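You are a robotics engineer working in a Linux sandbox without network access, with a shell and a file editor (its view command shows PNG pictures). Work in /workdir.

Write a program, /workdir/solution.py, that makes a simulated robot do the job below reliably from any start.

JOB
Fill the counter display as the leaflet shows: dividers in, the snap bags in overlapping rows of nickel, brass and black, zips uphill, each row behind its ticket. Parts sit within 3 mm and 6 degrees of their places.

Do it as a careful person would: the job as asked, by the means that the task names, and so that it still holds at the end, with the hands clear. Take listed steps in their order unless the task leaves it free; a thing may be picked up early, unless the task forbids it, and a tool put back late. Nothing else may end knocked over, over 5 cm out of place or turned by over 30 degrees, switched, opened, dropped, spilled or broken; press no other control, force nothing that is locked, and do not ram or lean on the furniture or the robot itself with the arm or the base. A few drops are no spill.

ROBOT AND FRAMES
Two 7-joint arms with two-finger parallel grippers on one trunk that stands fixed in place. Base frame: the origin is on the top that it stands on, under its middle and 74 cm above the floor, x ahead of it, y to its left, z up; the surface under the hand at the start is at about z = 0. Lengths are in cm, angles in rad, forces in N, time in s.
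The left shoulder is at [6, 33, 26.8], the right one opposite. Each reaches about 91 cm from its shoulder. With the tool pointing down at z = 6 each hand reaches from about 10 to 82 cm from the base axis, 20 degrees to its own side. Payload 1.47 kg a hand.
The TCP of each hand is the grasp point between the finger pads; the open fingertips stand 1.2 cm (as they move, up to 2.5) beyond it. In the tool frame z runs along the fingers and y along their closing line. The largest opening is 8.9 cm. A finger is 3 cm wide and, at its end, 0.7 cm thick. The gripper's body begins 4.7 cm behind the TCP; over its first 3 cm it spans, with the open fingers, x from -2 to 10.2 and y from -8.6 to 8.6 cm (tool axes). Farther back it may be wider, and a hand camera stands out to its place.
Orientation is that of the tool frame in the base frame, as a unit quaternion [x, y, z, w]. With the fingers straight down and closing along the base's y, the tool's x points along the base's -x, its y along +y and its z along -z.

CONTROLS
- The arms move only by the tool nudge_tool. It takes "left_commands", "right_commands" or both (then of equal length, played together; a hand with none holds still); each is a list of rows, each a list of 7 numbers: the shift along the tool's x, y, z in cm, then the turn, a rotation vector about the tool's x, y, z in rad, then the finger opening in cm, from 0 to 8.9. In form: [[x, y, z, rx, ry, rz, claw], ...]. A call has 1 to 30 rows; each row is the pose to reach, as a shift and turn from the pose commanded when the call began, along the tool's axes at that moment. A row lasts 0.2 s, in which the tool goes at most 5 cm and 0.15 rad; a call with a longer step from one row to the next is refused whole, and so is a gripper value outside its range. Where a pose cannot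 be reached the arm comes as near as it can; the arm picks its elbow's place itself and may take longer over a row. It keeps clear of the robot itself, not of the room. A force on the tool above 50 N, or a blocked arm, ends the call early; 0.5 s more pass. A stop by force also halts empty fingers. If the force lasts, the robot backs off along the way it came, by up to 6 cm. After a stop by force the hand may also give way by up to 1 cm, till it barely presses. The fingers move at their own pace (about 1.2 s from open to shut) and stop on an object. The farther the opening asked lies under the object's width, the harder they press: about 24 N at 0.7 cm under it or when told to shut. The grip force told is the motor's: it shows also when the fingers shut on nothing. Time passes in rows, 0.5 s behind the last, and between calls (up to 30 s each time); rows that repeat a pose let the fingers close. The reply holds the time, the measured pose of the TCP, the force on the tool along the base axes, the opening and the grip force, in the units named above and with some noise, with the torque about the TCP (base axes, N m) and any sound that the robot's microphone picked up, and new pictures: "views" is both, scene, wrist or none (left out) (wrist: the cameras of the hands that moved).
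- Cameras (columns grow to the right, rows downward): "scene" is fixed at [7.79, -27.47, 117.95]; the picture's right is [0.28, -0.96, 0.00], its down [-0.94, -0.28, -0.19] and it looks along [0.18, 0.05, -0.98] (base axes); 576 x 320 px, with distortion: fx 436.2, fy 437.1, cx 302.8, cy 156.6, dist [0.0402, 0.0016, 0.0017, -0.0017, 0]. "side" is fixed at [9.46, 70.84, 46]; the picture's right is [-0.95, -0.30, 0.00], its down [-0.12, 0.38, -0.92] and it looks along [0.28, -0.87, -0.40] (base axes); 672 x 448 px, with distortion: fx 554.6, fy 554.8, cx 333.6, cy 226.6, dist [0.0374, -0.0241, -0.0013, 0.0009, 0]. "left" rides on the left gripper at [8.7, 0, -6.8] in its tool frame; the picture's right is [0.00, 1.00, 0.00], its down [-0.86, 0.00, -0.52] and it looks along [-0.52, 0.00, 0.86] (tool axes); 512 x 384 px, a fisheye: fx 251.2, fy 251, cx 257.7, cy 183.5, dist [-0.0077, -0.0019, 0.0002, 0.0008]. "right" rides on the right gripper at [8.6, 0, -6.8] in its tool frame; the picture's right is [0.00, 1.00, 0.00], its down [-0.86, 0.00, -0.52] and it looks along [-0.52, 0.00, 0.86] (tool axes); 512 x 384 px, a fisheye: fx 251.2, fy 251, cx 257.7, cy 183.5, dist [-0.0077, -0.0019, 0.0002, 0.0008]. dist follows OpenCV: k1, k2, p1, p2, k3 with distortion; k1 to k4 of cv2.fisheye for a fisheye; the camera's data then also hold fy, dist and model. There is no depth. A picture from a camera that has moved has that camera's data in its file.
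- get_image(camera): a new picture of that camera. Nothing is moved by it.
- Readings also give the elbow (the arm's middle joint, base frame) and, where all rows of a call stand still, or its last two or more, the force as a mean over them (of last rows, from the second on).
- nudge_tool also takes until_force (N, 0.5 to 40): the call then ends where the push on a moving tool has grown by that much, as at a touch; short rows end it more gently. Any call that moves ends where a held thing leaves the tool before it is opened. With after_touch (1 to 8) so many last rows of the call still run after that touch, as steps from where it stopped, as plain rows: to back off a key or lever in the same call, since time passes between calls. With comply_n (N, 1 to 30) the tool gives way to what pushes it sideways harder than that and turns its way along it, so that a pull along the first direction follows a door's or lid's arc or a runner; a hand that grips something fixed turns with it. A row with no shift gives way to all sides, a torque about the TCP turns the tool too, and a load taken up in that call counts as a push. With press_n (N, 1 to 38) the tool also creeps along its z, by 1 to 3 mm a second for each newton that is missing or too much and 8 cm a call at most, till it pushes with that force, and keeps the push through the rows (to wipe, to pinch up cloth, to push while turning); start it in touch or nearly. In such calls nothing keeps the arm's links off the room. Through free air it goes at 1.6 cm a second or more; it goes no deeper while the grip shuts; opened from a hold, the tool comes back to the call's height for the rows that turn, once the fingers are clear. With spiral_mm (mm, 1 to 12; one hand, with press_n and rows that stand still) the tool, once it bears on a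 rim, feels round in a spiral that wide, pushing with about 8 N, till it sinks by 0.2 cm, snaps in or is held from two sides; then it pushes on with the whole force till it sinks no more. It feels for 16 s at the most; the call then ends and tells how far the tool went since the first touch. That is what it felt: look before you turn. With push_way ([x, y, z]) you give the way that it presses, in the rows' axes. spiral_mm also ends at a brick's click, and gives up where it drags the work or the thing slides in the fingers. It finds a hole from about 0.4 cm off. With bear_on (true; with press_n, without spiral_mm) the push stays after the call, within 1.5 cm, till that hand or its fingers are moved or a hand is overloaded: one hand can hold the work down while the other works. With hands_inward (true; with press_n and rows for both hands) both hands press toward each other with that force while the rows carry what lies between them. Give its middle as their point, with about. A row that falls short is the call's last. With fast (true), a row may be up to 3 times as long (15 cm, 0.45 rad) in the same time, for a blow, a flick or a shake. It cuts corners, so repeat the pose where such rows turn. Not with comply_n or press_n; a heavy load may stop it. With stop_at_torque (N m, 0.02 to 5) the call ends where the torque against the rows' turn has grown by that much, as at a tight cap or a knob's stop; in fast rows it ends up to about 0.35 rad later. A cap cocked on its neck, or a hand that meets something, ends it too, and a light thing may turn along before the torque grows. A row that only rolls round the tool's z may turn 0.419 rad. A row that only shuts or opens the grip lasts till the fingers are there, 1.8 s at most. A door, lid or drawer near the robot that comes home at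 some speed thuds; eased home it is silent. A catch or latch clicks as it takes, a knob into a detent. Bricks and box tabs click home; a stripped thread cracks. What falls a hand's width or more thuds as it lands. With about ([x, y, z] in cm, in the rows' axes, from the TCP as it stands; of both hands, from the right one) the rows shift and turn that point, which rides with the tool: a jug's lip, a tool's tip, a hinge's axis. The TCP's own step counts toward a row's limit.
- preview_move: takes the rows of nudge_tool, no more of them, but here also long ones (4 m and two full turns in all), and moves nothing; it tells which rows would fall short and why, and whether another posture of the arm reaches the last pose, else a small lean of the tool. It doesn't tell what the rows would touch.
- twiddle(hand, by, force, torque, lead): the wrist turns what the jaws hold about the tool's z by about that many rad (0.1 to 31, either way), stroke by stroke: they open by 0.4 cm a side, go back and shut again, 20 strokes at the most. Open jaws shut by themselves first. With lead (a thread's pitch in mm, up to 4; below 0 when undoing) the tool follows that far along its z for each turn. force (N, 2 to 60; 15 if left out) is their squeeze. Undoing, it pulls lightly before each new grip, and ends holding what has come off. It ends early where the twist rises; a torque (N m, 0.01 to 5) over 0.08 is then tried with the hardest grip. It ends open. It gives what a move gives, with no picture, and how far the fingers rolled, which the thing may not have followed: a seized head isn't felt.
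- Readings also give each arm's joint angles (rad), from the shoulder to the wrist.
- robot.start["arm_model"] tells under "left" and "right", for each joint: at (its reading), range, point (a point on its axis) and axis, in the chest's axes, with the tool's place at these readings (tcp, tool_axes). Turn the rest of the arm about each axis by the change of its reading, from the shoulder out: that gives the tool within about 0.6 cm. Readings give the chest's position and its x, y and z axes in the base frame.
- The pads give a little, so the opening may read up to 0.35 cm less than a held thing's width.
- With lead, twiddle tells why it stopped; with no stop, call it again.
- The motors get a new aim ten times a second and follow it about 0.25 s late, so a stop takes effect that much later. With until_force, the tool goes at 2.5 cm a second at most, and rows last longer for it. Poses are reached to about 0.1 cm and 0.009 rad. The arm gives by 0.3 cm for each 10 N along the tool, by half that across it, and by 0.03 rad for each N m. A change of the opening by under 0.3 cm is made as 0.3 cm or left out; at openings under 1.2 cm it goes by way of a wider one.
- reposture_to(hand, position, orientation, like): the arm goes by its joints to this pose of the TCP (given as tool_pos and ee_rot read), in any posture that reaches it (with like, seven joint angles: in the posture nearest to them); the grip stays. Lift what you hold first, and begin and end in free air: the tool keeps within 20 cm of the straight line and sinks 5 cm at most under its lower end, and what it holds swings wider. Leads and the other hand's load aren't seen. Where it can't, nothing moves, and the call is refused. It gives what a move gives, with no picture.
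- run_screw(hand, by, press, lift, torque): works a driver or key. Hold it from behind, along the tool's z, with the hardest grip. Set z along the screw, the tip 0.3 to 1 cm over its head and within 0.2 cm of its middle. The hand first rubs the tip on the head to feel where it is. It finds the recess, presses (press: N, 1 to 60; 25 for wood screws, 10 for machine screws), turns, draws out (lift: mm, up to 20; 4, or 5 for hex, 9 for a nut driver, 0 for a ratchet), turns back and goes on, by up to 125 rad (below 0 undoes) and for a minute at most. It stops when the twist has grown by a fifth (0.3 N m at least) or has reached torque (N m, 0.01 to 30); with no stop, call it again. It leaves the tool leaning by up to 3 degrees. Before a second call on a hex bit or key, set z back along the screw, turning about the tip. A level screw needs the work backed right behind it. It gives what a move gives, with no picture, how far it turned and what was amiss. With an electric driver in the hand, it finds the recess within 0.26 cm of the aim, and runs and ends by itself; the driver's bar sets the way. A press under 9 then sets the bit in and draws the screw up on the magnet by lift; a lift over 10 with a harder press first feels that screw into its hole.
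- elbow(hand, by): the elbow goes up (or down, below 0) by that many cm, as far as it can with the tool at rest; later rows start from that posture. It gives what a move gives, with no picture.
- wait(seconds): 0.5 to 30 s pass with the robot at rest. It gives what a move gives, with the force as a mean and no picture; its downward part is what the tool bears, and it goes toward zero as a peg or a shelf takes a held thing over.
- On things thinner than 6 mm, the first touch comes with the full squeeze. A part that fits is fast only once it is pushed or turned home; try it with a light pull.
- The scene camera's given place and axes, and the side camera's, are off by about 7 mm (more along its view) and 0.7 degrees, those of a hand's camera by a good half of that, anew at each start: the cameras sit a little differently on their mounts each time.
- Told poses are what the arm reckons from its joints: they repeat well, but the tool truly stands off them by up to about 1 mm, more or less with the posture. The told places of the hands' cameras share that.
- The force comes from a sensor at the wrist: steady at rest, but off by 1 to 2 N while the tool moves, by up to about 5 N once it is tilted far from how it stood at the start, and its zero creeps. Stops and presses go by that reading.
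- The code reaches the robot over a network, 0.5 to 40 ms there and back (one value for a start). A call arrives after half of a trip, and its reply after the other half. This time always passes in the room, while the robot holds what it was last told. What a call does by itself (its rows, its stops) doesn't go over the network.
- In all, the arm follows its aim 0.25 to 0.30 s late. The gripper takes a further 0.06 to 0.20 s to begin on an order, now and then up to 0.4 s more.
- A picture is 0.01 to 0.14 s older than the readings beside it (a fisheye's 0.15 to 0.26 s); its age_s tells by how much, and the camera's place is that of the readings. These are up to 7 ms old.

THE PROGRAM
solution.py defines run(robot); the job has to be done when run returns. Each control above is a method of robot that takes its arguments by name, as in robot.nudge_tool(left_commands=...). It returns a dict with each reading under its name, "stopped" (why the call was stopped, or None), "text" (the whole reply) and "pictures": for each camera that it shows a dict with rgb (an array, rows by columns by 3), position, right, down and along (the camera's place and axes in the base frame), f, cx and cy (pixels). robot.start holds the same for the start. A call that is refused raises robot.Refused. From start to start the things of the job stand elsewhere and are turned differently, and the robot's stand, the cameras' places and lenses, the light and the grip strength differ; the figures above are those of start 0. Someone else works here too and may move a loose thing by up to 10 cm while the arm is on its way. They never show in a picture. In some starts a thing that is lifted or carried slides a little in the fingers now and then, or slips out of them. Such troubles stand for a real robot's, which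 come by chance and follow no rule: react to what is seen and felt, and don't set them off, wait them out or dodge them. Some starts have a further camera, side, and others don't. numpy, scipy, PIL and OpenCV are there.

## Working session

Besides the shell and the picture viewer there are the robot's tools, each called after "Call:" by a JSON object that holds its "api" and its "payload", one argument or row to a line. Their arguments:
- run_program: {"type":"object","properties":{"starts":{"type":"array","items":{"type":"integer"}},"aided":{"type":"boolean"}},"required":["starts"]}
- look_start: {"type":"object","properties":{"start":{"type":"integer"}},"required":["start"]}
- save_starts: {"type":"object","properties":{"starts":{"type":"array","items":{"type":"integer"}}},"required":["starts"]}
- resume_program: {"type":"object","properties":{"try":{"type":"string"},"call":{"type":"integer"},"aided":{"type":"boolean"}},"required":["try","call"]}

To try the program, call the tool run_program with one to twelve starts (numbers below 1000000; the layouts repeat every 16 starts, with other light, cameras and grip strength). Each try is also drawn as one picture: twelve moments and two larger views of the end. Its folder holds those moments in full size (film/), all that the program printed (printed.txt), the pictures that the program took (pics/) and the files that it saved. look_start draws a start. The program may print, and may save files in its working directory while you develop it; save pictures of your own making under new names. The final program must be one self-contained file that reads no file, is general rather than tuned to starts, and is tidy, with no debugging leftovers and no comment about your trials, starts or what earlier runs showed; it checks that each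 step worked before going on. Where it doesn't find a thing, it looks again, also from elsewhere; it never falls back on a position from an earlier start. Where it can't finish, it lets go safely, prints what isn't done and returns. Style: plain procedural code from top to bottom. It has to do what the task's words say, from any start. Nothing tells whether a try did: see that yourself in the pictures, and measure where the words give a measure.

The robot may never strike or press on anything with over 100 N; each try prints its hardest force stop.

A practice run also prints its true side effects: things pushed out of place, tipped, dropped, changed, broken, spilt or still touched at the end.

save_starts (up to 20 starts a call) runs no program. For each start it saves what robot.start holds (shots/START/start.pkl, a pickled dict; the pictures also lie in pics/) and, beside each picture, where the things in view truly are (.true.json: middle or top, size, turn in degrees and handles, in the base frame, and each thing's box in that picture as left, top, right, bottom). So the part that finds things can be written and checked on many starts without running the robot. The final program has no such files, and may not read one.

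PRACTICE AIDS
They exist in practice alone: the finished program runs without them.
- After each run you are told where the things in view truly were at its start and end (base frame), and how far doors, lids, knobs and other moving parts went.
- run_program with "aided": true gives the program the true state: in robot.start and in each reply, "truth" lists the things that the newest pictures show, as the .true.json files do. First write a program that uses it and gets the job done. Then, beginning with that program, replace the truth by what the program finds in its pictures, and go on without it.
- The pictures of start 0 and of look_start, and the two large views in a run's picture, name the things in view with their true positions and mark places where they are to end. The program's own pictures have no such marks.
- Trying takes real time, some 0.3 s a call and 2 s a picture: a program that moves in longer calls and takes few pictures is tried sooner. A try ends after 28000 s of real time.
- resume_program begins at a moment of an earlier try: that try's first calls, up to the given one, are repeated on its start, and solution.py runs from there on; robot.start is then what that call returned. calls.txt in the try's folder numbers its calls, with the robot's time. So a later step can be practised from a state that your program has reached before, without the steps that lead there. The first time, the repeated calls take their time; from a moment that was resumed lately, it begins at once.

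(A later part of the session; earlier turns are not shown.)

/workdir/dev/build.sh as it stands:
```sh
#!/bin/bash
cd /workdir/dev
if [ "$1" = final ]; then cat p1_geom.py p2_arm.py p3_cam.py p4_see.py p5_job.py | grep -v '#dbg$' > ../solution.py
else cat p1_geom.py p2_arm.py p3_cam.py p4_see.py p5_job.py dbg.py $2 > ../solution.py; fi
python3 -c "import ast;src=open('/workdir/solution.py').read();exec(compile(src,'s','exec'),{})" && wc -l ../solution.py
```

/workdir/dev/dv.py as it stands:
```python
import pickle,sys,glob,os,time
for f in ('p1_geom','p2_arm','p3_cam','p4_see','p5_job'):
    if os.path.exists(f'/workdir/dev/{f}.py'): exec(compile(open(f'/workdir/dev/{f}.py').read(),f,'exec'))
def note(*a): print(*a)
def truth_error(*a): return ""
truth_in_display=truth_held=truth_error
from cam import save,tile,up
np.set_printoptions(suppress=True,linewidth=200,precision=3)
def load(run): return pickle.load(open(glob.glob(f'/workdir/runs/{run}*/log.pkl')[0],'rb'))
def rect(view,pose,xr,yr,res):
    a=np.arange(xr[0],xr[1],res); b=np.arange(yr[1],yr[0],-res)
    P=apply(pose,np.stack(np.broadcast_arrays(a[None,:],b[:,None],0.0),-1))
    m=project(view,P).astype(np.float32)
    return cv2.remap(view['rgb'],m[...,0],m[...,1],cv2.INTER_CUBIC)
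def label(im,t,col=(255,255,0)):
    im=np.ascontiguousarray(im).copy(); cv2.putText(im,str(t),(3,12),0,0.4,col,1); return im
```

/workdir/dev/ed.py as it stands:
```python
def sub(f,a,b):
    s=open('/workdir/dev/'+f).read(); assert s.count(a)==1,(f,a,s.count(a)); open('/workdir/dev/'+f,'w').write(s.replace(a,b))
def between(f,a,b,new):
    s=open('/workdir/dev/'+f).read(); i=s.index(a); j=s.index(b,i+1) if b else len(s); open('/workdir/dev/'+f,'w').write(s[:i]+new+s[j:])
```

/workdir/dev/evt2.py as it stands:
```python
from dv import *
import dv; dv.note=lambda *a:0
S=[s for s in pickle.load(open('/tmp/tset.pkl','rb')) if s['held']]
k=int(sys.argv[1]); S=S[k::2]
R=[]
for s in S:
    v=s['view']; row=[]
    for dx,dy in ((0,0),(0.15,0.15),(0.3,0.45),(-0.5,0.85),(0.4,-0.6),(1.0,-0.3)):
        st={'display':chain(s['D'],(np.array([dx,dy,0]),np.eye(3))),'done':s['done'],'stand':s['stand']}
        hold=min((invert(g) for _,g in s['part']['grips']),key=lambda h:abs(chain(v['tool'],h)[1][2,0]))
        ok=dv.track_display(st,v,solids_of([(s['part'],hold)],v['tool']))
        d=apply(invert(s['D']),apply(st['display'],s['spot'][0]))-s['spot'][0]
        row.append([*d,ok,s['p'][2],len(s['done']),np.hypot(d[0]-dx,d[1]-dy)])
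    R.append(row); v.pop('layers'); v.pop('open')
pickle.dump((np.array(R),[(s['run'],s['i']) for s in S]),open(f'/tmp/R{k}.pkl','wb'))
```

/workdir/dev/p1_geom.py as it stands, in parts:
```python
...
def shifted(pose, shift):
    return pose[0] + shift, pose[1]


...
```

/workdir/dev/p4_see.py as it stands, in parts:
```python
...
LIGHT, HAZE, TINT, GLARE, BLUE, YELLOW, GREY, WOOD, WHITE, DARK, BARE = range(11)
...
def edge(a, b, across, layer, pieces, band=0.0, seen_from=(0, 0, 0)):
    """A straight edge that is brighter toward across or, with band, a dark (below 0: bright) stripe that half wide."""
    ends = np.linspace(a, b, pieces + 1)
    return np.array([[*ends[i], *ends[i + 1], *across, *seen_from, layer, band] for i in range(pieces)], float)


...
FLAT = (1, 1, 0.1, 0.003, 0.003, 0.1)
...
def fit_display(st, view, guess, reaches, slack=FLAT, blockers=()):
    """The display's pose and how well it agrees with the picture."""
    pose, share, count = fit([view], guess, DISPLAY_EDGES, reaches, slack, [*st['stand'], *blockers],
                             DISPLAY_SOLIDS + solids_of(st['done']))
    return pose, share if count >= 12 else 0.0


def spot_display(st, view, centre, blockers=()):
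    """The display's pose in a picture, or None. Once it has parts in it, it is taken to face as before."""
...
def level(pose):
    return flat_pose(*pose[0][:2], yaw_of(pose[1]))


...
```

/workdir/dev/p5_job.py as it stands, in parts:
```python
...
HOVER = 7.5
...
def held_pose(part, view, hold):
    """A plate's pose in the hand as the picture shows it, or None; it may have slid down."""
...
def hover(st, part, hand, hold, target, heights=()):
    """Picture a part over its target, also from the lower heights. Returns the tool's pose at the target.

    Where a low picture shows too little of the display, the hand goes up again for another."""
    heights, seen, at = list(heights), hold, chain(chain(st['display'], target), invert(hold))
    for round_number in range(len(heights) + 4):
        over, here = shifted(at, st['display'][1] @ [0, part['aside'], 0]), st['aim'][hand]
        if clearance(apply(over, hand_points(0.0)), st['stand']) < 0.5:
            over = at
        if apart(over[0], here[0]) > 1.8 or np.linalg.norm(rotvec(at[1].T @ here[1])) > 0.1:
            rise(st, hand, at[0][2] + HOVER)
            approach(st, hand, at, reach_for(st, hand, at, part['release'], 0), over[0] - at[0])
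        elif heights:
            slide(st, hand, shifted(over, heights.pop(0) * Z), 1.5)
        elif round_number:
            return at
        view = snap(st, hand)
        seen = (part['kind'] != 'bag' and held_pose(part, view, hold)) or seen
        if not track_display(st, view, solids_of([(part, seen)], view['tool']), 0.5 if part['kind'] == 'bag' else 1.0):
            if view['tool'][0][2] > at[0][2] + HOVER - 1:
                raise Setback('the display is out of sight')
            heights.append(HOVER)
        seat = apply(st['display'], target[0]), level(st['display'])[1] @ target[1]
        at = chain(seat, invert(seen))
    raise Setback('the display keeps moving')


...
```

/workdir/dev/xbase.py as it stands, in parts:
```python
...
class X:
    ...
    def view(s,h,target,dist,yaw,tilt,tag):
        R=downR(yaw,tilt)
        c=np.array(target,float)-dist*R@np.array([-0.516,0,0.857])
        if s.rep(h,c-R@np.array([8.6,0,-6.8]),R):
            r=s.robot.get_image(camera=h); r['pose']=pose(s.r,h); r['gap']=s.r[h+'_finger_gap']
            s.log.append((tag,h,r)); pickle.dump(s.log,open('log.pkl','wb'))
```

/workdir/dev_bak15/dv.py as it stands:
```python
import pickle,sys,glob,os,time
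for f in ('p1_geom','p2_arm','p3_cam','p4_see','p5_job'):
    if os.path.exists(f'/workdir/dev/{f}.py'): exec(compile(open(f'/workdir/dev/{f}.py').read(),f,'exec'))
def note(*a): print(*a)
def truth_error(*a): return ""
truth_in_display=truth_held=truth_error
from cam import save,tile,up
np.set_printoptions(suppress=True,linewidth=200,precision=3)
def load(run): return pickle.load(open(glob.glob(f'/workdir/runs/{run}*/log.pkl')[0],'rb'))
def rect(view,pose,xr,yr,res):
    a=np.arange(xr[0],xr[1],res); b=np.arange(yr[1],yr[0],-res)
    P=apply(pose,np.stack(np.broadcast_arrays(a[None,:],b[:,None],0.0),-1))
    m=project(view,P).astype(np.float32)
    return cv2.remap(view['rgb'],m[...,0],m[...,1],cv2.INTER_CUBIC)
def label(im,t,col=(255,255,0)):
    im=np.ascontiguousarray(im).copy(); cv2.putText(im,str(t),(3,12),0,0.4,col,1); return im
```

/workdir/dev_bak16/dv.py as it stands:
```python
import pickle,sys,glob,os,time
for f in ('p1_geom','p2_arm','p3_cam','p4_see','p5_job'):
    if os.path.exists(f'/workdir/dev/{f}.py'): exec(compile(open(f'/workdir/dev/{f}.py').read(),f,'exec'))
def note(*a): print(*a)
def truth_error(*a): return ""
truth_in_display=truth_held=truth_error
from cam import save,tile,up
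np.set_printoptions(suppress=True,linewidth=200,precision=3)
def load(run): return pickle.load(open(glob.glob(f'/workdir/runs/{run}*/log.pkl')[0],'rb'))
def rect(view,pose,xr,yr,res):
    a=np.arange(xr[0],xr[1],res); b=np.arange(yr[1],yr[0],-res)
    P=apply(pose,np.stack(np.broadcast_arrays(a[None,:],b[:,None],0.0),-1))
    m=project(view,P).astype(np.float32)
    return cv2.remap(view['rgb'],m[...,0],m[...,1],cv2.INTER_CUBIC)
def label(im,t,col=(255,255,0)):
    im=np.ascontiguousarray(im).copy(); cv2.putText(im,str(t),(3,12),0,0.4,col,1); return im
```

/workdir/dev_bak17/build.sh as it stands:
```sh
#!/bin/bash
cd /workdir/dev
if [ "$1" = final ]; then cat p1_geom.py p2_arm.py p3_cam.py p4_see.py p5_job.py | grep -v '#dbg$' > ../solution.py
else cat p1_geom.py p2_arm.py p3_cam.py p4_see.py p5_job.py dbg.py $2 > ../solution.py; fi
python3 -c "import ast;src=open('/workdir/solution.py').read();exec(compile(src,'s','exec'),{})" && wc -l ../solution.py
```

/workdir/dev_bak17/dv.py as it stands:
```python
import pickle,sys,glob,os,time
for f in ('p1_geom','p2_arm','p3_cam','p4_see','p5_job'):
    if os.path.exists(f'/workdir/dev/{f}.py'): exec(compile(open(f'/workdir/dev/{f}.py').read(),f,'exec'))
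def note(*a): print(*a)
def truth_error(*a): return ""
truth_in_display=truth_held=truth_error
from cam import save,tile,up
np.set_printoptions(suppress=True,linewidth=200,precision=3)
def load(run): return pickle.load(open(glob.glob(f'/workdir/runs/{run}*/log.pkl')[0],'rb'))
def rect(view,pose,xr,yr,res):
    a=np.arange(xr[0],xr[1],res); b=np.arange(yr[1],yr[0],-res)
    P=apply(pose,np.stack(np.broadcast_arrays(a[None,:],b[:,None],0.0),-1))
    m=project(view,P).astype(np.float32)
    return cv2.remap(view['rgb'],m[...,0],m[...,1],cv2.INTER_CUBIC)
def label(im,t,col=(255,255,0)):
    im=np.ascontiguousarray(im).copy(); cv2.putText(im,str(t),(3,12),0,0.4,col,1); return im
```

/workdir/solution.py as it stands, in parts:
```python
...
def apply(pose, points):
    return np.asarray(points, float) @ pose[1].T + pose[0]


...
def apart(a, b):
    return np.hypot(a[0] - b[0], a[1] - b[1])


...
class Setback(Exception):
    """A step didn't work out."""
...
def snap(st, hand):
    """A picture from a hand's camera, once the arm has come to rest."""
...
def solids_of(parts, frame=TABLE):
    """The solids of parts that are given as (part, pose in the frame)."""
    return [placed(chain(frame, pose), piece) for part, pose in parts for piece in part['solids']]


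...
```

```bash
cd /workdir/dev; cat > /tmp/v1.py <<'E'
def track_display(st, view, blockers=(), trust=1.0):
    last = level(st['display'])
    fits = [fit_display(st, view, last, reaches, FLAT, blockers) for reaches in ((3, 2), (7, 4, 2))]
    if max(map(sureness, fits)) < 0.95:
        fits += [fit_display(st, view, shifted(last, last[1] @ way), (7, 4, 2), FLAT, blockers)
                 for way in (-Y / 2, Y / 2, -Y, Y, -0.8 * X, 0.8 * X)]
    moved = max(map(sureness, fits)) < 0.72 and spot_display(st, view, last[0], blockers)
    if moved:
        fits.append(fit_display(st, view, level(moved), (4, 2), FLAT, blockers))
    pose, share = max(fits, key=sureness)
    if share < 0.64:
        return False
    change = pose[0] - st['display'][0]
    st['display'] = shifted(pose, (trust - 1) * change) if np.linalg.norm(change) < 0.3 else pose
    return True
E
cat > /tmp/v3.py <<'E'
DISPLAY_EDGES=np.vstack([DISPLAY_EDGES]+[edge([side*12.52,-11,0],[side*12.52,0,0],Z,HAZE,6,0,side*X) for side in (-1,1)])
E
cat /tmp/v1.py /tmp/v3.py > /tmp/v2.py
sed -i 's/^k=int(sys.argv\[1\]); S=S\[k::2\]/k=int(sys.argv[1]); S=S[k::2]; exec(open(sys.argv[2]).read(),vars(dv))/' evt2.py
cat > evs.py <<'E'
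import pickle,numpy as np
A=[pickle.load(open(f'/tmp/R{k}.pkl','rb')) for k in (0,1)]; R=np.concatenate([a[0] for a in A]); N=A[0][1]+A[1][1]
for name,m in (('high',R[:,0,4]>11),('low',R[:,0,4]<=11)):
    print(name,m.sum())
    for j in range(6):
        r=R[m,j]; bad=np.abs(r[:,:2]).max(1)>0.35; ok=r[:,3]>0; g=r[ok&~bad]
        print('  prior',j,'wrong&accepted',(bad&ok).sum(),'of them confirming',(bad&ok&(r[:,6]<0.3)).sum(),'rejected',(~ok).sum(),'sd',g[:,:2].std(0).round(3),'mean',g[:,:2].mean(0).round(3),[ (N[i][0][-3:],R[i,j,[0,1,5]].round(1).tolist()) for i in np.flatnonzero(m)[bad&ok]][:5])
E
for v in v1 v2; do echo == $v; (timeout 280 python evt2.py 0 /tmp/$v.py & timeout 280 python evt2.py 1 /tmp/$v.py; wait); python evs.py; done
```

```text
== v1
high 94
  prior 0 wrong&accepted 0 of them confirming 0 rejected 0 sd [0.004 0.015] mean [-0.001  0.001] []
  prior 1 wrong&accepted 0 of them confirming 0 rejected 0 sd [0.004 0.016] mean [-0.     0.002] []
  prior 2 wrong&accepted 0 of them confirming 0 rejected 0 sd [0.008 0.027] mean [0.    0.004] []
  prior 3 wrong&accepted 3 of them confirming 0 rejected 0 sd [0.004 0.017] mean [-0.001  0.   ] [('180', [-0.7, -0.0, 13.0]), ('189', [-0.7, 0.0, 13.0]), ('214', [-0.9, 0.0, 13.0])]
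  prior 4 wrong&accepted 2 of them confirming 0 rejected 0 sd [0.004 0.017] mean [0.    0.002] [('181', [0.7, 0.0, 12.0]), ('190', [0.8, -0.0, 12.0])]
  prior 5 wrong&accepted 6 of them confirming 0 rejected 0 sd [0.004 0.004] mean [ 0. -0.] [('174', [0.9, 0.0, 12.0]), ('175', [1.2, 0.0, 12.0]), ('181', [0.7, 0.0, 12.0]), ('184', [1.1, 0.0, 13.0]), ('190', [0.8, -0.0, 12.0])]
low 94
  prior 0 wrong&accepted 6 of them confirming 0 rejected 0 sd [0.005 0.034] mean [0.001 0.005] [('172', [1.2, -0.0, 12.0]), ('180', [-0.8, -0.0, 11.0]), ('183', [-0.5, -0.1, 11.0]), ('186', [-0.8, 0.0, 13.0]), ('195', [-1.1, -0.0, 13.0])]
  prior 1 wrong&accepted 3 of them confirming 0 rejected 0 sd [0.005 0.016] mean [0.001 0.002] [('180', [-0.8, -0.0, 11.0]), ('182', [-1.0, 0.0, 13.0]), ('183', [-0.5, -0.1, 11.0])]
  prior 2 wrong&accepted 1 of them confirming 0 rejected 0 sd [0.012 0.058] mean [0.002 0.007] [('182', [-0.8, 0.0, 13.0])]
  prior 3 wrong&accepted 36 of them confirming 0 rejected 0 sd [0.042 0.045] mean [-0.006  0.002] [('172', [-0.5, -0.0, 12.0]), ('174', [-0.5, -0.0, 12.0]), ('174', [-1.1, 1.1, 13.0]), ('175', [-0.5, -0.0, 12.0]), ('180', [-0.8, -0.0, 11.0])]
  prior 4 wrong&accepted 6 of them confirming 0 rejected 0 sd [0.013 0.055] mean [-0.001 -0.004] [('172', [1.2, -0.0, 12.0]), ('181', [0.8, 0.0, 12.0]), ('182', [0.8, -0.0, 12.0]), ('185', [0.8, -0.0, 12.0]), ('190', [0.6, -0.0, 13.0])]
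  prior 5 wrong&accepted 14 of them confirming 6 rejected 0 sd [0.014 0.048] mean [-0.001 -0.01 ] [('172', [0.8, 0.1, 11.0]), ('172', [1.2, -0.0, 12.0]), ('174', [0.8, -0.0, 12.0]), ('175', [1.2, 0.0, 12.0]), ('177', [1.1, -0.0, 12.0])]
== v2
high 94
  prior 0 wrong&accepted 1 of them confirming 0 rejected 0 sd [0.02  0.015] mean [0.001 0.001] [('190', [0.9, -0.0, 12.0])]
  prior 1 wrong&accepted 1 of them confirming 0 rejected 0 sd [0.02  0.016] mean [0.002 0.002] [('190', [0.9, -0.0, 12.0])]
  prior 2 wrong&accepted 1 of them confirming 0 rejected 0 sd [0.022 0.037] mean [0.002 0.007] [('190', [0.8, -0.0, 12.0])]
  prior 3 wrong&accepted 16 of them confirming 0 rejected 0 sd [0.015 0.018] mean [-0.004  0.   ] [('174', [-0.8, -0.0, 12.0]), ('175', [-0.8, 0.0, 12.0]), ('177', [-0.8, -0.0, 12.0]), ('180', [-0.7, -0.0, 13.0]), ('181', [-0.7, 0.0, 12.0])]
  prior 4 wrong&accepted 2 of them confirming 0 rejected 0 sd [0.02  0.017] mean [0.002 0.001] [('181', [0.7, 0.0, 12.0]), ('192', [1.5, 0.0, 12.0])]
  prior 5 wrong&accepted 8 of them confirming 0 rejected 0 sd [0.019 0.004] mean [-0.    -0.001] [('174', [0.9, 0.0, 12.0]), ('175', [1.2, 0.0, 12.0]), ('181', [0.7, 0.0, 12.0]), ('190', [0.8, -0.0, 12.0]), ('192', [1.5, 0.0, 12.0])]
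low 94
  prior 0 wrong&accepted 2 of them confirming 0 rejected 0 sd [0.012 0.034] mean [0.003 0.006] [('180', [-0.8, -0.0, 11.0]), ('183', [-0.5, -0.1, 11.0])]
  prior 1 wrong&accepted 2 of them confirming 0 rejected 0 sd [0.011 0.017] mean [0.003 0.002] [('180', [-0.8, -0.0, 11.0]), ('183', [-0.5, -0.1, 11.0])]
  prior 2 wrong&accepted 0 of them confirming 0 rejected 0 sd [0.017 0.063] mean [0.005 0.01 ] []
  prior 3 wrong&accepted 14 of them confirming 0 rejected 0 sd [0.037 0.048] mean [-0.003 -0.002] [('174', [0.1, 1.1, 13.0]), ('175', [-1.0, -0.0, 12.0]), ('180', [-0.8, -0.0, 11.0]), ('181', [-1.5, 0.9, 13.0]), ('182', [0.1, 1.0, 13.0])]
  prior 4 wrong&accepted 0 of them confirming 0 rejected 0 sd [0.016 0.053] mean [ 0.    -0.008] []
  prior 5 wrong&accepted 2 of them confirming 0 rejected 0 sd [0.017 0.046] mean [ 0.001 -0.008] [('172', [0.8, 0.1, 11.0]), ('183', [-0.5, -0.1, 11.0])]
```

```bash
cd /workdir/dev && cat > e47.py <<'E'
from ed import *
sub('p5_job.py','''    Where a low picture shows too little of the display, the hand goes up again for another."""
''','''    A low picture shows little of the display: unless it bears out the known pose, the hand goes up for another."""
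''')
between('p5_job.py',"""        view = snap(st, hand)
        seen = (part['kind'] != 'bag'""","        seat = apply(st['display'], target[0]), level",
"""        view, known = snap(st, hand), st['display']
        seen = (part['kind'] != 'bag' and held_pose(part, view, hold)) or seen
        shown = track_display(st, view, solids_of([(part, seen)], view['tool']), 0.5 if part['kind'] == 'bag' else 1.0)
        if view['tool'][0][2] < at[0][2] + HOVER - 1:
            if not shown or apart(apply(known, target[0]), apply(st['display'], target[0])) > 0.3:
                st['display'] = known
                heights.append(HOVER)
        elif not shown:
            raise Setback('the display is out of sight')
""")
E
python e47.py && ./build.sh final && python lint.py | tail -1; cd /workdir; awk 'length>120' solution.py | wc -l; sed -n '/^def hover/,/^def touching/p' solution.py; grep -n "^def apart" -A3 solution.py; grep -n "^def apply" -A3 solution.py; cp solution.py final_v5.py; rm -rf dev_bak18; cp -r dev dev_bak18
```

```text
1919 ../solution.py
undefined: set()
0
def hover(st, part, hand, hold, target, heights=()):
    """Picture a part over its target, also from the lower heights. Returns the tool's pose at the target.

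    A low picture shows little of the display: unless it bears out the known pose, the hand goes up for another."""
    heights, seen, at = list(heights), hold, chain(chain(st['display'], target), invert(hold))
    for round_number in range(len(heights) + 4):
        over, here = shifted(at, st['display'][1] @ [0, part['aside'], 0]), st['aim'][hand]
        if clearance(apply(over, hand_points(0.0)), st['stand']) < 0.5:
            over = at
        if apart(over[0], here[0]) > 1.8 or np.linalg.norm(rotvec(at[1].T @ here[1])) > 0.1:
            rise(st, hand, at[0][2] + HOVER)
            approach(st, hand, at, reach_for(st, hand, at, part['release'], 0), over[0] - at[0])
        elif heights:
            slide(st, hand, shifted(over, heights.pop(0) * Z), 1.5)
        elif round_number:
            return at
        view, known = snap(st, hand), st['display']
        seen = (part['kind'] != 'bag' and held_pose(part, view, hold)) or seen
        shown = track_display(st, view, solids_of([(part, seen)], view['tool']), 0.5 if part['kind'] == 'bag' else 1.0)
        if view['tool'][0][2] < at[0][2] + HOVER - 1:
            if not shown or apart(apply(known, target[0]), apply(st['display'], target[0])) > 0.3:
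                st['display'] = known
                heights.append(HOVER)
        elif not shown:
            raise Setback('the display is out of sight')
        seat = apply(st['display'], target[0]), level(st['display'])[1] @ target[1]
        at = chain(seat, invert(seen))
    raise Setback('the display keeps moving')


def touching(pose, height):
80:def apart(a, b):
81-    return np.hypot(a[0] - b[0], a[1] - b[1])
82-
83-
60:def apply(pose, points):
61-    return np.asarray(points, float) @ pose[1].T + pose[0]
62-
63-
```

Call:
{"api": "run_program", "payload": {
  "starts": [232,252,253,254,255,257,258,264,272,275,260,266]
}}

```text
start 232: the program ran to its end; ended at 668 s after 506 calls; force stops 0; side effects: none; picture: runs/061_start232/film.png
truly, at the start (base frame, cm): counter display middle [36.7, -20.9, 2.3], turned -91.0 degrees; nickel snap bag middle [18.3, -1.3, 0.9], turned -85.0 degrees; nickel snap bag middle [40.8, 8.6, 0.9], turned -74.0 degrees; nickel snap bag middle [18.6, -57.1, 0.9], turned -85.0 degrees; brass snap bag middle [14.1, 18.1, 0.9], turned -65.0 degrees; brass snap bag middle [37.5, -2.7, 0.9], turned -85.0 degrees; brass snap bag middle [17.8, -30.7, 0.9], turned -91.0 degrees; black snap bag middle [25.5, 10.3, 0.9], turned -96.0 degrees; black snap bag middle [43.3, 19.3, 0.9], turned -114.0 degrees; black snap bag middle [24.4, -48.3, 0.9], turned -117.0 degrees; row divider middle [43.3, -49.6, 2.7], turned -23.0 degrees; row divider middle [46.7, -51.0, 2.7], turned -23.0 degrees; nickel ticket middle [33.5, -55.8, 2.2], turned -90.0 degrees; brass ticket middle [33.5, -40.2, 2.2], turned -90.0 degrees; black ticket middle [33.5, -48.0, 2.2], turned -90.0 degrees; white snap cap middle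 [27.8, -72.6, 0.9], turned -90.0 degrees
truly, at the end (base frame, cm): counter display middle [36.6, -21.2, 2.3], turned -89.0 degrees; nickel snap bag middle [37.2, -12.9, 3.2], turned -89.0 degrees; nickel snap bag middle [43.0, -12.9, 3.2], turned -89.0 degrees; nickel snap bag middle [31.4, -13.0, 3.2], turned -89.0 degrees; brass snap bag middle [43.1, -21.1, 3.2], turned -89.0 degrees; brass snap bag middle [37.3, -21.2, 3.2], turned -89.0 degrees; brass snap bag middle [31.5, -21.3, 3.2], turned -89.0 degrees; black snap bag middle [37.4, -29.4, 3.2], turned -89.0 degrees; black snap bag middle [43.2, -29.3, 3.2], turned -89.0 degrees; black snap bag middle [31.6, -29.3, 3.2], turned -89.0 degrees; row divider middle [37.5, -25.3, 2.9], turned 91.0 degrees; row divider middle [37.5, -17.1, 2.9], turned 91.0 degrees; nickel ticket middle [26.0, -13.1, 2.4], turned -89.0 degrees; brass ticket middle [26.1, -21.4, 2.4], turned -89.0 degrees; black ticket middle [26.2, -29.6, 2.4], turned -89.0 degrees; cloth fence middle [14.5, 83.0, 0.5], turned -90.0 degrees

start 252: the program ran to its end; ended at 933 s after 722 calls; force stops 0; side effects: none; picture: runs/061_start252/film.png
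truly, at the start (base frame, cm): counter display middle [39.0, -17.7, 2.3], turned 87.0 degrees; nickel snap bag middle [14.9, -10.9, 0.9], turned -65.0 degrees; nickel snap bag middle [35.8, 7.8, 0.9], turned -96.0 degrees; nickel snap bag middle [16.4, -59.0, 0.9], turned -111.0 degrees; brass snap bag middle [22.8, 18.9, 0.9], turned -68.0 degrees; brass snap bag middle [31.9, -0.1, 0.9], turned -84.0 degrees; brass snap bag middle [19.0, -31.6, 0.9], turned 68.0 degrees; black snap bag middle [17.5, 4.2, 0.9], turned -73.0 degrees; black snap bag middle [41.5, 16.9, 0.9], turned -64.0 degrees; black snap bag middle [23.6, -44.9, 0.9], turned -97.0 degrees; row divider middle [41.6, -49.3, 2.7], turned -6.0 degrees; row divider middle [45.2, -49.7, 2.7], turned -6.0 degrees; nickel ticket middle [33.5, -55.8, 2.2], turned -90.0 degrees; brass ticket middle [33.5, -40.2, 2.2], turned -90.0 degrees; black ticket middle [33.5, -48.0, 2.2], turned -90.0 degrees; counter display leaflet middle [64.8, -20.3, 13.3], turned -83.0 degrees
truly, at the end (base frame, cm): counter display middle [39.0, -17.7, 2.3], turned 87.0 degrees; nickel snap bag middle [43.6, -26.3, 3.2], turned 87.0 degrees; nickel snap bag middle [32.0, -25.6, 3.2], turned 87.0 degrees; nickel snap bag middle [37.8, -26.0, 3.2], turned 87.0 degrees; brass snap bag middle [32.4, -17.3, 3.2], turned 87.0 degrees; brass snap bag middle [38.2, -17.7, 3.2], turned 87.0 degrees; brass snap bag middle [44.0, -18.0, 3.2], turned 87.0 degrees; black snap bag middle [38.7, -9.4, 3.2], turned 87.0 degrees; black snap bag middle [32.9, -9.1, 3.2], turned 87.0 degrees; black snap bag middle [44.4, -9.8, 3.2], turned 87.0 degrees; row divider middle [37.9, -21.7, 2.9], turned 87.0 degrees; row divider middle [38.3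, -13.5, 2.9], turned 87.0 degrees; nickel ticket middle [49.0, -26.4, 2.4], turned 87.0 degrees; brass ticket middle [49.5, -18.2, 2.4], turned 87.0 degrees; black ticket middle [49.9, -10.0, 2.4], turned 87.0 degrees; cloth fence middle [14.5, 83.0, 0.5], turned -90.0 degrees

start 253: the program ran to its end; ended at 575 s after 432 calls; force stops 0; side effects: none; picture: runs/061_start253/film.png
truly, at the start (base frame, cm): counter display middle [26.7, -21.3, 2.3], turned -95.0 degrees; nickel snap bag middle [22.8, -1.0, 0.9], turned -108.0 degrees; nickel snap bag middle [44.9, 9.7, 0.9], turned -84.0 degrees; nickel snap bag middle [13.3, -57.6, 0.9], turned -110.0 degrees; brass snap bag middle [23.8, 17.5, 0.9], turned -121.0 degrees; brass snap bag middle [34.4, 2.2, 0.9], turned 173.0 degrees; brass snap bag middle [20.5, -39.5, 0.9], turned -82.0 degrees; black snap bag middle [11.0, 5.5, 0.9], turned -76.0 degrees; black snap bag middle [40.2, 17.8, 0.9], turned -90.0 degrees; black snap bag middle [20.2, -47.6, 0.9], turned -86.0 degrees; row divider middle [40.7, -49.1, 2.7], turned -5.0 degrees; row divider middle [44.3, -49.4, 2.7], turned -5.0 degrees; nickel ticket middle [33.5, -55.8, 2.2], turned -90.0 degrees; brass ticket middle [33.5, -40.2, 2.2], turned -90.0 degrees; black ticket middle [33.5, -48.0, 2.2], turned -90.0 degrees; white snap cap middle [27.8, -72.6, 0.9], turned -90.0 degrees
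truly, at the end (base frame, cm): counter display middle [26.7, -21.3, 2.3], turned -95.0 degrees; nickel snap bag middle [28.1, -13.0, 3.2], turned -95.0 degrees; nickel snap bag middle [33.9, -13.6, 3.2], turned -95.0 degrees; nickel snap bag middle [22.4, -12.6, 3.2], turned -95.0 degrees; brass snap bag middle [27.5, -21.3, 3.2], turned -95.0 degrees; brass snap bag middle [33.2, -21.8, 3.2], turned -95.0 degrees; brass snap bag middle [21.7, -20.9, 3.2], turned -95.0 degrees; black snap bag middle [21.0, -29.1, 3.2], turned -95.0 degrees; black snap bag middle [32.6, -30.0, 3.2], turned -95.0 degrees; black snap bag middle [26.8, -29.5, 3.2], turned -95.0 degrees; row divider middle [27.3, -25.5, 2.9], turned 85.0 degrees; row divider middle [28.0, -17.3, 2.9], turned 85.0 degrees; nickel ticket middle [16.9, -12.2, 2.4], turned -95.0 degrees; brass ticket middle [16.3, -20.4, 2.4], turned -95.0 degrees; black ticket middle [15.6, -28.6, 2.4], turned -95.0 degrees; white snap cap middle [27.8, -72.6, 0.9], turned -90.0 degrees

start 254: the program ran to its end; ended at 601 s after 435 calls; force stops 0; side effects: none; picture: runs/061_start254/film.png
truly, at the start (base frame, cm): counter display middle [29.9, -20.6, 2.3], turned -86.0 degrees; nickel snap bag middle [25.5, -0.7, 0.9], turned -37.0 degrees; nickel snap bag middle [36.8, 7.9, 0.9], turned -82.0 degrees; nickel snap bag middle [24.1, -58.1, 0.9], turned -108.0 degrees; brass snap bag middle [12.2, 5.5, 0.9], turned -70.0 degrees; brass snap bag middle [36.9, -2.2, 0.9], turned -81.0 degrees; brass snap bag middle [24.4, -40.1, 0.9], turned -84.0 degrees; black snap bag middle [24.8, 11.8, 0.9], turned -90.0 degrees; black snap bag middle [45.0, 19.4, 0.9], turned -87.0 degrees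; black snap bag middle [22.7, -49.0, 0.9], turned -99.0 degrees; row divider middle [41.4, -50.1, 2.7], turned -2.0 degrees; row divider middle [45.0, -50.2, 2.7], turned -2.0 degrees; nickel ticket middle [33.6, -55.6, 2.2], turned -95.0 degrees; brass ticket middle [34.9, -40.1, 2.2], turned -95.0 degrees; black ticket middle [34.3, -47.9, 2.2], turned -95.0 degrees; counter display leaflet middle [62.9, -18.2, 13.3], turned -80.0 degrees
truly, at the end (base frame, cm): counter display middle [29.9, -20.6, 2.3], turned -86.0 degrees; nickel snap bag middle [30.0, -12.3, 3.2], turned -86.0 degrees; nickel snap bag middle [35.8, -11.9, 3.2], turned -86.0 degrees; nickel snap bag middle [24.3, -12.7, 3.2], turned -86.0 degrees; brass snap bag middle [24.9, -21.0, 3.2], turned -86.0 degrees; brass snap bag middle [36.4, -20.1, 3.2], turned -86.0 degrees; brass snap bag middle [30.7, -20.5, 3.2], turned -86.0 degrees; black snap bag middle [31.3, -28.7, 3.2], turned -86.0 degrees; black snap bag middle [37.1, -28.3, 3.2], turned -86.0 degrees; black snap bag middle [25.5, -29.2, 3.2], turned -86.0 degrees; row divider middle [30.6, -16.4, 2.9], turned 94.0 degrees; row divider middle [31.1, -24.6, 2.9], turned 94.0 degrees; nickel ticket middle [18.8, -13.2, 2.4], turned -86.0 degrees; brass ticket middle [19.4, -21.3, 2.4], turned -86.0 degrees; black ticket middle [20.1, -29.5, 2.4], turned -86.0 degrees; white snap cap middle [27.8, -72.6, 0.9], turned -90.0 degrees

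start 255: the program ran to its end; ended at 565 s after 432 calls; force stops 0; side effects: none; picture: runs/061_start255/film.png
truly, at the start (base frame, cm): counter display middle [36.6, -20.2, 2.3], turned 15.0 degrees; nickel snap bag middle [12.4, -10.8, 0.9], turned 56.0 degrees; nickel snap bag middle [46.9, 9.4, 0.9], turned -81.0 degrees; nickel snap bag middle [20.0, -57.3, 0.9], turned -75.0 degrees; brass snap bag middle [15.5, 16.8, 0.9], turned -96.0 degrees; brass snap bag middle [27.2, -1.1, 0.9], turned -80.0 degrees; brass snap bag middle [24.8, -41.4, 0.9], turned -89.0 degrees; black snap bag middle [15.0, 4.4, 0.9], turned -56.0 degrees; black snap bag middle [27.6, 16.0, 0.9], turned 121.0 degrees; black snap bag middle [19.6, -48.9, 0.9], turned -85.0 degrees; row divider middle [40.4, -47.5, 2.7], turned -6.0 degrees; row divider middle [44.0, -47.9, 2.7], turned -6.0 degrees; nickel ticket middle [33.5, -55.8, 2.2], turned -90.0 degrees; brass ticket middle [33.5, -40.2, 2.2], turned -90.0 degrees; black ticket middle [33.5, -48.0, 2.2], turned -90.0 degrees; counter display leaflet middle [65.8, -16.5, 13.3], turned -95.0 degrees
truly, at the end (base frame, cm): counter display middle [36.1, -20.4, 2.3], turned 13.0 degrees; nickel snap bag middle [29.2, -27.1, 3.2], turned 13.0 degrees; nickel snap bag middle [26.7, -15.8, 3.2], turned 13.0 degrees; nickel snap bag middle [28.0, -21.5, 3.2], turned 13.0 degrees; brass snap bag middle [34.8, -13.9, 3.2], turned 13.0 degrees; brass snap bag middle [36.1, -19.6, 3.2], turned 13.0 degrees; brass snap bag middle [37.3, -25.3, 3.2], turned 13.0 degrees; black snap bag middle [44.0, -17.8, 3.2], turned 13.0 degrees; black snap bag middle [42.7, -12.2, 3.2], turned 13.0 degrees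; black snap bag middle [45.4, -23.5, 3.2], turned 13.0 degrees; row divider middle [39.9, -18.6, 2.9], turned 13.0 degrees; row divider middle [31.9, -20.4, 2.9], turned 13.0 degrees; nickel ticket middle [30.5, -32.4, 2.4], turned 13.0 degrees; brass ticket middle [38.5, -30.6, 2.4], turned 13.0 degrees; black ticket middle [46.5, -28.8, 2.4], turned 12.0 degrees; white snap cap middle [27.8, -72.6, 0.9], turned -90.0 degrees

start 257: the program ran to its end; ended at 562 s after 429 calls; force stops 0; side effects: none; picture: runs/061_start257/film.png
truly, at the start (base frame, cm): counter display middle [35.8, -19.7, 2.3], turned 19.0 degrees; nickel snap bag middle [19.0, 0.8, 0.9], turned -96.0 degrees; nickel snap bag middle [37.6, 8.6, 0.9], turned -88.0 degrees; nickel snap bag middle [18.9, -56.4, 0.9], turned -98.0 degrees; brass snap bag middle [16.8, 17.5, 0.9], turned -92.0 degrees; brass snap bag middle [40.4, 0.0, 0.9], turned -85.0 degrees; brass snap bag middle [22.0, -40.8, 0.9], turned -88.0 degrees; black snap bag middle [21.9, 10.2, 0.9], turned -87.0 degrees; black snap bag middle [36.7, 17.9, 0.9], turned -17.0 degrees; black snap bag middle [21.9, -47.7, 0.9], turned -91.0 degrees; row divider middle [45.9, -50.6, 2.7], turned -3.0 degrees; row divider middle [49.5, -50.8, 2.7], turned -3.0 degrees; nickel ticket middle [34.8, -56.0, 2.2], turned -84.0 degrees; brass ticket middle [33.0, -40.5, 2.2], turned -84.0 degrees; black ticket middle [33.9, -48.3, 2.2], turned -84.0 degrees; counter display leaflet middle [66.0, -19.9, 13.3], turned -86.0 degrees
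truly, at the end (base frame, cm): counter display middle [35.8, -19.7, 2.3], turned 19.0 degrees; nickel snap bag middle [27.7, -21.7, 3.2], turned 19.0 degrees; nickel snap bag middle [25.9, -16.2, 3.2], turned 19.0 degrees; nickel snap bag middle [29.7, -27.2, 3.2], turned 19.0 degrees; brass snap bag middle [35.5, -19.0, 3.2], turned 19.0 degrees; brass snap bag middle [33.6, -13.5, 3.2], turned 19.0 degrees; brass snap bag middle [37.5, -24.4, 3.2], turned 19.0 degrees; black snap bag middle [45.2, -21.7, 3.2], turned 19.0 degrees; black snap bag middle [41.4, -10.8, 3.2], turned 19.0 degrees; black snap bag middle [43.3, -16.3, 3.2], turned 19.0 degrees; row divider middle [39.3, -17.5, 2.9], turned 19.0 degrees; row divider middle [31.6, -20.2, 2.9], turned 19.0 degrees; nickel ticket middle [31.5, -32.3, 2.4], turned 19.0 degrees; brass ticket middle [39.3, -29.6, 2.4], turned 19.0 degrees; black ticket middle [47.1, -26.9, 2.4], turned 19.0 degrees; white snap cap middle [27.8, -72.6, 0.9], turned -90.0 degrees

start 258: the program ran to its end; ended at 618 s after 473 calls; force stops 0; side effects: none; picture: runs/061_start258/film.png
truly, at the start (base frame, cm): counter display middle [35.9, -18.2, 2.3], turned -172.0 degrees; nickel snap bag middle [14.7, -9.3, 0.9], turned -113.0 degrees; nickel snap bag middle [47.1, 6.9, 0.9], turned -98.0 degrees; nickel snap bag middle [19.9, -57.7, 0.9], turned -78.0 degrees; brass snap bag middle [17.5, 16.5, 0.9], turned -103.0 degrees; brass snap bag middle [34.3, -0.7, 0.9], turned -91.0 degrees; brass snap bag middle [21.2, -36.8, 0.9], turned -84.0 degrees; black snap bag middle [18.6, 4.6, 0.9], turned -75.0 degrees; black snap bag middle [37.9, 16.5, 0.9], turned -123.0 degrees; black snap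 bag middle [22.2, -46.1, 0.9], turned -125.0 degrees; row divider middle [46.1, -48.2, 2.7], turned 31.0 degrees; row divider middle [49.2, -46.4, 2.7], turned 31.0 degrees; nickel ticket middle [33.9, -53.0, 2.2], turned -86.0 degrees; brass ticket middle [33.0, -37.4, 2.2], turned -86.0 degrees; black ticket middle [33.4, -45.2, 2.2], turned -86.0 degrees; counter display leaflet middle [64.1, -12.3, 13.3], turned -88.0 degrees
truly, at the end (base frame, cm): counter display middle [35.9, -18.2, 2.3], turned -172.0 degrees; nickel snap bag middle [43.3, -12.0, 3.2], turned -172.0 degrees; nickel snap bag middle [45.0, -23.5, 3.2], turned -172.0 degrees; nickel snap bag middle [44.2, -17.8, 3.2], turned -172.0 degrees; brass snap bag middle [36.1, -18.9, 3.2], turned -172.0 degrees; brass snap bag middle [36.9, -24.7, 3.2], turned -172.0 degrees; brass snap bag middle [35.2, -13.2, 3.2], turned -172.0 degrees; black snap bag middle [27.9, -20.1, 3.2], turned -172.0 degrees; black snap bag middle [28.7, -25.9, 3.2], turned -172.0 degrees; black snap bag middle [27.1, -14.4, 3.2], turned -172.0 degrees; row divider middle [40.1, -18.5, 2.9], turned 8.0 degrees; row divider middle [32.0, -19.7, 2.9], turned 8.0 degrees; nickel ticket middle [42.6, -6.6, 2.4], turned -172.0 degrees; brass ticket middle [34.5, -7.8, 2.4], turned -172.0 degrees; black ticket middle [26.3, -9.0, 2.4], turned -172.0 degrees; cloth fence middle [14.5, 83.0, 0.5], turned -90.0 degrees

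start 264: the program ran to its end; ended at 792 s after 638 calls; force stops 0; side effects: none; picture: runs/061_start264/film.png
truly, at the start (base frame, cm): counter display middle [36.7, -20.9, 2.3], turned -91.0 degrees; nickel snap bag middle [18.3, -1.3, 0.9], turned -85.0 degrees; nickel snap bag middle [40.8, 8.6, 0.9], turned -74.0 degrees; nickel snap bag middle [18.6, -57.1, 0.9], turned -85.0 degrees; brass snap bag middle [14.1, 18.1, 0.9], turned -65.0 degrees; brass snap bag middle [37.5, -2.7, 0.9], turned -85.0 degrees; brass snap bag middle [17.8, -30.7, 0.9], turned -91.0 degrees; black snap bag middle [25.5, 10.3, 0.9], turned -96.0 degrees; black snap bag middle [43.3, 19.3, 0.9], turned -114.0 degrees; black snap bag middle [24.4, -48.3, 0.9], turned -117.0 degrees; row divider middle [43.3, -49.6, 2.7], turned -23.0 degrees; row divider middle [46.7, -51.0, 2.7], turned -23.0 degrees; nickel ticket middle [33.5, -55.8, 2.2], turned -90.0 degrees; brass ticket middle [33.5, -40.2, 2.2], turned -90.0 degrees; black ticket middle [33.5, -48.0, 2.2], turned -90.0 degrees; ticket rest middle [33.5, -48.0, 0.8], turned -90.0 degrees
truly, at the end (base frame, cm): counter display middle [36.5, -20.7, 2.3], turned -92.0 degrees; nickel snap bag middle [37.5, -12.5, 3.2], turned -92.0 degrees; nickel snap bag middle [43.3, -12.7, 3.2], turned -92.0 degrees; nickel snap bag middle [31.7, -12.3, 3.2], turned -92.0 degrees; brass snap bag middle [37.2, -20.7, 3.2], turned -92.0 degrees; brass snap bag middle [43.0, -20.9, 3.2], turned -92.0 degrees; brass snap bag middle [31.4, -20.6, 3.2], turned -92.0 degrees; black snap bag middle [37.0, -29.0, 3.2], turned -92.0 degrees; black snap bag middle [42.8, -29.1, 3.2], turned -92.0 degrees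; black snap bag middle [31.2, -28.8, 3.2], turned -92.0 degrees; row divider middle [37.2, -24.9, 2.9], turned 88.0 degrees; row divider middle [37.5, -16.7, 2.9], turned 88.0 degrees; nickel ticket middle [26.2, -12.2, 2.4], turned -92.0 degrees; brass ticket middle [26.0, -20.4, 2.4], turned -92.0 degrees; black ticket middle [25.8, -28.5, 2.4], turned -92.0 degrees; white snap cap middle [27.8, -72.6, 0.9], turned -90.0 degrees

start 272: the program ran to its end; ended at 649 s after 478 calls; force stops 0; side effects: none; picture: runs/061_start272/film.png
truly, at the start (base frame, cm): counter display middle [28.5, -19.9, 2.3], turned -80.0 degrees; nickel snap bag middle [22.3, 0.0, 0.9], turned -80.0 degrees; nickel snap bag middle [38.5, 9.4, 0.9], turned -94.0 degrees; nickel snap bag middle [15.8, -56.4, 0.9], turned -79.0 degrees; brass snap bag middle [24.5, 18.8, 0.9], turned -117.0 degrees; brass snap bag middle [37.9, 0.6, 0.9], turned -91.0 degrees; brass snap bag middle [25.9, -40.8, 0.9], turned 90.0 degrees; black snap bag middle [20.9, 9.1, 0.9], turned -74.0 degrees; black snap bag middle [44.1, 18.7, 0.9], turned -73.0 degrees; black snap bag middle [19.7, -47.9, 0.9], turned -93.0 degrees; row divider middle [49.6, -46.9, 2.7], turned -22.0 degrees; row divider middle [53.0, -48.3, 2.7], turned -22.0 degrees; nickel ticket middle [35.4, -55.9, 2.2], turned -98.0 degrees; brass ticket middle [37.6, -40.5, 2.2], turned -98.0 degrees; black ticket middle [36.5, -48.2, 2.2], turned -98.0 degrees; counter display leaflet middle [58.6, -11.0, 13.3], turned -98.0 degrees
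truly, at the end (base frame, cm): counter display middle [28.3, -19.9, 2.3], turned -79.0 degrees; nickel snap bag middle [27.5, -11.7, 3.2], turned -79.0 degrees; nickel snap bag middle [33.2, -10.7, 3.2], turned -79.0 degrees; nickel snap bag middle [21.8, -12.7, 3.2], turned -79.0 degrees; brass snap bag middle [29.0, -19.7, 3.2], turned -79.0 degrees; brass snap bag middle [34.7, -18.7, 3.2], turned -79.0 degrees; brass snap bag middle [23.3, -20.8, 3.2], turned -79.0 degrees; black snap bag middle [36.2, -26.8, 3.2], turned -79.0 degrees; black snap bag middle [30.5, -27.8, 3.2], turned -79.0 degrees; black snap bag middle [24.8, -29.0, 3.2], turned -79.0 degrees; row divider middle [28.5, -15.7, 2.9], turned 100.0 degrees; row divider middle [30.0, -23.8, 2.9], turned 101.0 degrees; nickel ticket middle [16.5, -13.8, 2.4], turned -79.0 degrees; brass ticket middle [17.9, -21.8, 2.4], turned -80.0 degrees; black ticket middle [19.4, -29.9, 2.4], turned -80.0 degrees; cloth fence middle [14.5, 83.0, 0.5], turned -90.0 degrees

start 275: the program ran to its end; ended at 651 s after 475 calls; force stops 0; side effects: none; picture: runs/061_start275/film.png
truly, at the start (base frame, cm): counter display middle [27.7, 55.5, 2.3], turned -99.0 degrees; nickel snap bag middle [19.0, 75.0, 0.9], turned -78.0 degrees; nickel snap bag middle [33.1, 82.4, 0.9], turned -85.0 degrees; nickel snap bag middle [5.1, 20.9, 0.9], turned 91.0 degrees; brass snap bag middle [11.8, 93.4, 0.9], turned -132.0 degrees; brass snap bag middle [34.1, 74.3, 0.9], turned -97.0 degrees; brass snap bag middle [19.8, 35.7, 0.9], turned -95.0 degrees; black snap bag middle [15.1, 83.0, 0.9], turned -94.0 degrees; black snap bag middle [41.9, 91.4, 0.9], turned 102.0 degrees; black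 snap bag middle [18.0, 26.2, 0.9], turned -106.0 degrees; row divider middle [35.4, 25.5, 2.7], turned 7.0 degrees; row divider middle [39.0, 26.0, 2.7], turned 7.0 degrees; nickel ticket middle [28.5, 19.2, 2.2], turned -90.0 degrees; brass ticket middle [28.5, 34.8, 2.2], turned -90.0 degrees; black ticket middle [28.5, 27.0, 2.2], turned -90.0 degrees; sample board leaflet middle [51.9, -20.0, 13.3], turned -90.0 degrees
truly, at the end (base frame, cm): counter display middle [27.6, 55.3, 2.3], turned -98.0 degrees; nickel snap bag middle [29.5, 63.3, 3.2], turned -98.0 degrees; nickel snap bag middle [35.2, 62.4, 3.2], turned -98.0 degrees; nickel snap bag middle [23.7, 64.1, 3.2], turned -98.0 degrees; brass snap bag middle [28.3, 55.1, 3.2], turned -98.0 degrees; brass snap bag middle [34.0, 54.3, 3.2], turned -98.0 degrees; brass snap bag middle [22.6, 56.0, 3.2], turned -98.0 degrees; black snap bag middle [27.1, 46.9, 3.2], turned -98.0 degrees; black snap bag middle [32.8, 46.1, 3.2], turned -98.0 degrees; black snap bag middle [21.4, 47.8, 3.2], turned -98.0 degrees; row divider middle [27.9, 51.1, 2.9], turned 82.0 degrees; row divider middle [29.0, 59.2, 2.9], turned 82.0 degrees; nickel ticket middle [18.3, 65.0, 2.4], turned -98.0 degrees; brass ticket middle [17.1, 56.8, 2.4], turned -98.0 degrees; black ticket middle [16.0, 48.7, 2.4], turned -99.0 degrees

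start 260: the program ran to its end; ended at 624 s after 473 calls; force stops 0; side effects: none; picture: runs/061_start260/film.png
truly, at the start (base frame, cm): counter display middle [27.5, -19.5, 2.3], turned 180.0 degrees; nickel snap bag middle [20.0, -1.9, 0.9], turned -87.0 degrees; nickel snap bag middle [37.9, 9.6, 0.9], turned -96.0 degrees; nickel snap bag middle [20.9, -57.5, 0.9], turned -82.0 degrees; brass snap bag middle [20.7, 20.1, 0.9], turned -74.0 degrees; brass snap bag middle [37.8, -2.3, 0.9], turned -75.0 degrees; brass snap bag middle [21.0, -37.5, 0.9], turned -63.0 degrees; black snap bag middle [13.1, 6.0, 0.9], turned -97.0 degrees; black snap bag middle [44.6, 19.2, 0.9], turned -77.0 degrees; black snap bag middle [17.5, -46.4, 0.9], turned -91.0 degrees; row divider middle [41.0, -46.3, 2.7], turned 11.0 degrees; row divider middle [44.6, -45.7, 2.7], turned 11.0 degrees; nickel ticket middle [32.6, -54.9, 2.2], turned -91.0 degrees; brass ticket middle [32.8, -39.3, 2.2], turned -91.0 degrees; black ticket middle [32.7, -47.1, 2.2], turned -91.0 degrees; counter display leaflet middle [61.8, -17.5, 13.3], turned -85.0 degrees
truly, at the end (base frame, cm): counter display middle [27.5, -19.5, 2.3], turned 180.0 degrees; nickel snap bag middle [35.7, -20.2, 3.2], turned 180.0 degrees; nickel snap bag middle [35.8, -26.1, 3.2], turned 180.0 degrees; nickel snap bag middle [35.8, -14.5, 3.2], turned 180.0 degrees; brass snap bag middle [27.6, -14.4, 3.2], turned 180.0 degrees; brass snap bag middle [27.5, -20.2, 3.2], turned 180.0 degrees; brass snap bag middle [27.4, -26.0, 3.2], turned 180.0 degrees; black snap bag middle [19.3, -20.2, 3.2], turned 180.0 degrees; black snap bag middle [19.3, -14.4, 3.2], turned 180.0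 degrees; black snap bag middle [19.2, -26.0, 3.2], turned 180.0 degrees; row divider middle [23.4, -20.3, 2.9], turned 180.0 degrees; row divider middle [31.6, -20.4, 2.9], turned 0.0 degrees; nickel ticket middle [35.7, -9.0, 2.4], turned 180.0 degrees; brass ticket middle [27.6, -9.0, 2.4], turned 180.0 degrees; black ticket middle [19.4, -8.9, 2.4], turned 180.0 degrees; white snap cap middle [27.8, -72.6, 0.9], turned -90.0 degrees

start 266: the program ran to its end; ended at 631 s after 466 calls; force stops 0; side effects: none; picture: runs/061_start266/film.png
truly, at the start (base frame, cm): counter display middle [26.9, -20.4, 2.3], turned -96.0 degrees; nickel snap bag middle [22.5, -2.1, 0.9], turned 91.0 degrees; nickel snap bag middle [37.2, 8.6, 0.9], turned -94.0 degrees; nickel snap bag middle [21.1, -57.6, 0.9], turned -81.0 degrees; brass snap bag middle [22.9, 19.7, 0.9], turned -74.0 degrees; brass snap bag middle [33.7, -1.9, 0.9], turned -89.0 degrees; brass snap bag middle [19.4, -39.9, 0.9], turned -73.0 degrees; black snap bag middle [14.2, 7.4, 0.9], turned 121.0 degrees; black snap bag middle [48.8, 14.6, 0.9], turned -83.0 degrees; black snap bag middle [20.4, -50.1, 0.9], turned 89.0 degrees; row divider middle [41.3, -48.4, 2.7], turned -7.0 degrees; row divider middle [44.8, -48.8, 2.7], turned -7.0 degrees; nickel ticket middle [32.8, -55.4, 2.2], turned -94.0 degrees; brass ticket middle [33.9, -39.9, 2.2], turned -94.0 degrees; black ticket middle [33.4, -47.7, 2.2], turned -94.0 degrees; counter display leaflet middle [64.1, -21.8, 13.3], turned -94.0 degrees
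truly, at the end (base frame, cm): counter display middle [26.9, -20.4, 2.3], turned -96.0 degrees; nickel snap bag middle [28.6, -12.3, 3.2], turned -96.0 degrees; nickel snap bag middle [34.3, -12.9, 3.2], turned -96.0 degrees; nickel snap bag middle [22.8, -11.7, 3.2], turned -96.0 degrees; brass snap bag middle [33.4, -21.1, 3.2], turned -96.0 degrees; brass snap bag middle [27.6, -20.4, 3.2], turned -96.0 degrees; brass snap bag middle [21.9, -19.8, 3.2], turned -96.0 degrees; black snap bag middle [21.0, -28.0, 3.2], turned -96.0 degrees; black snap bag middle [32.5, -29.3, 3.2], turned -96.0 degrees; black snap bag middle [26.7, -28.6, 3.2], turned -96.0 degrees; row divider middle [28.3, -16.4, 2.9], turned 84.0 degrees; row divider middle [27.3, -24.5, 2.9], turned 84.0 degrees; nickel ticket middle [17.4, -11.0, 2.4], turned -96.0 degrees; brass ticket middle [16.5, -19.2, 2.4], turned -96.0 degrees; black ticket middle [15.6, -27.3, 2.4], turned -96.0 degrees; white snap cap middle [27.8, -72.6, 0.9], turned -90.0 degrees
```

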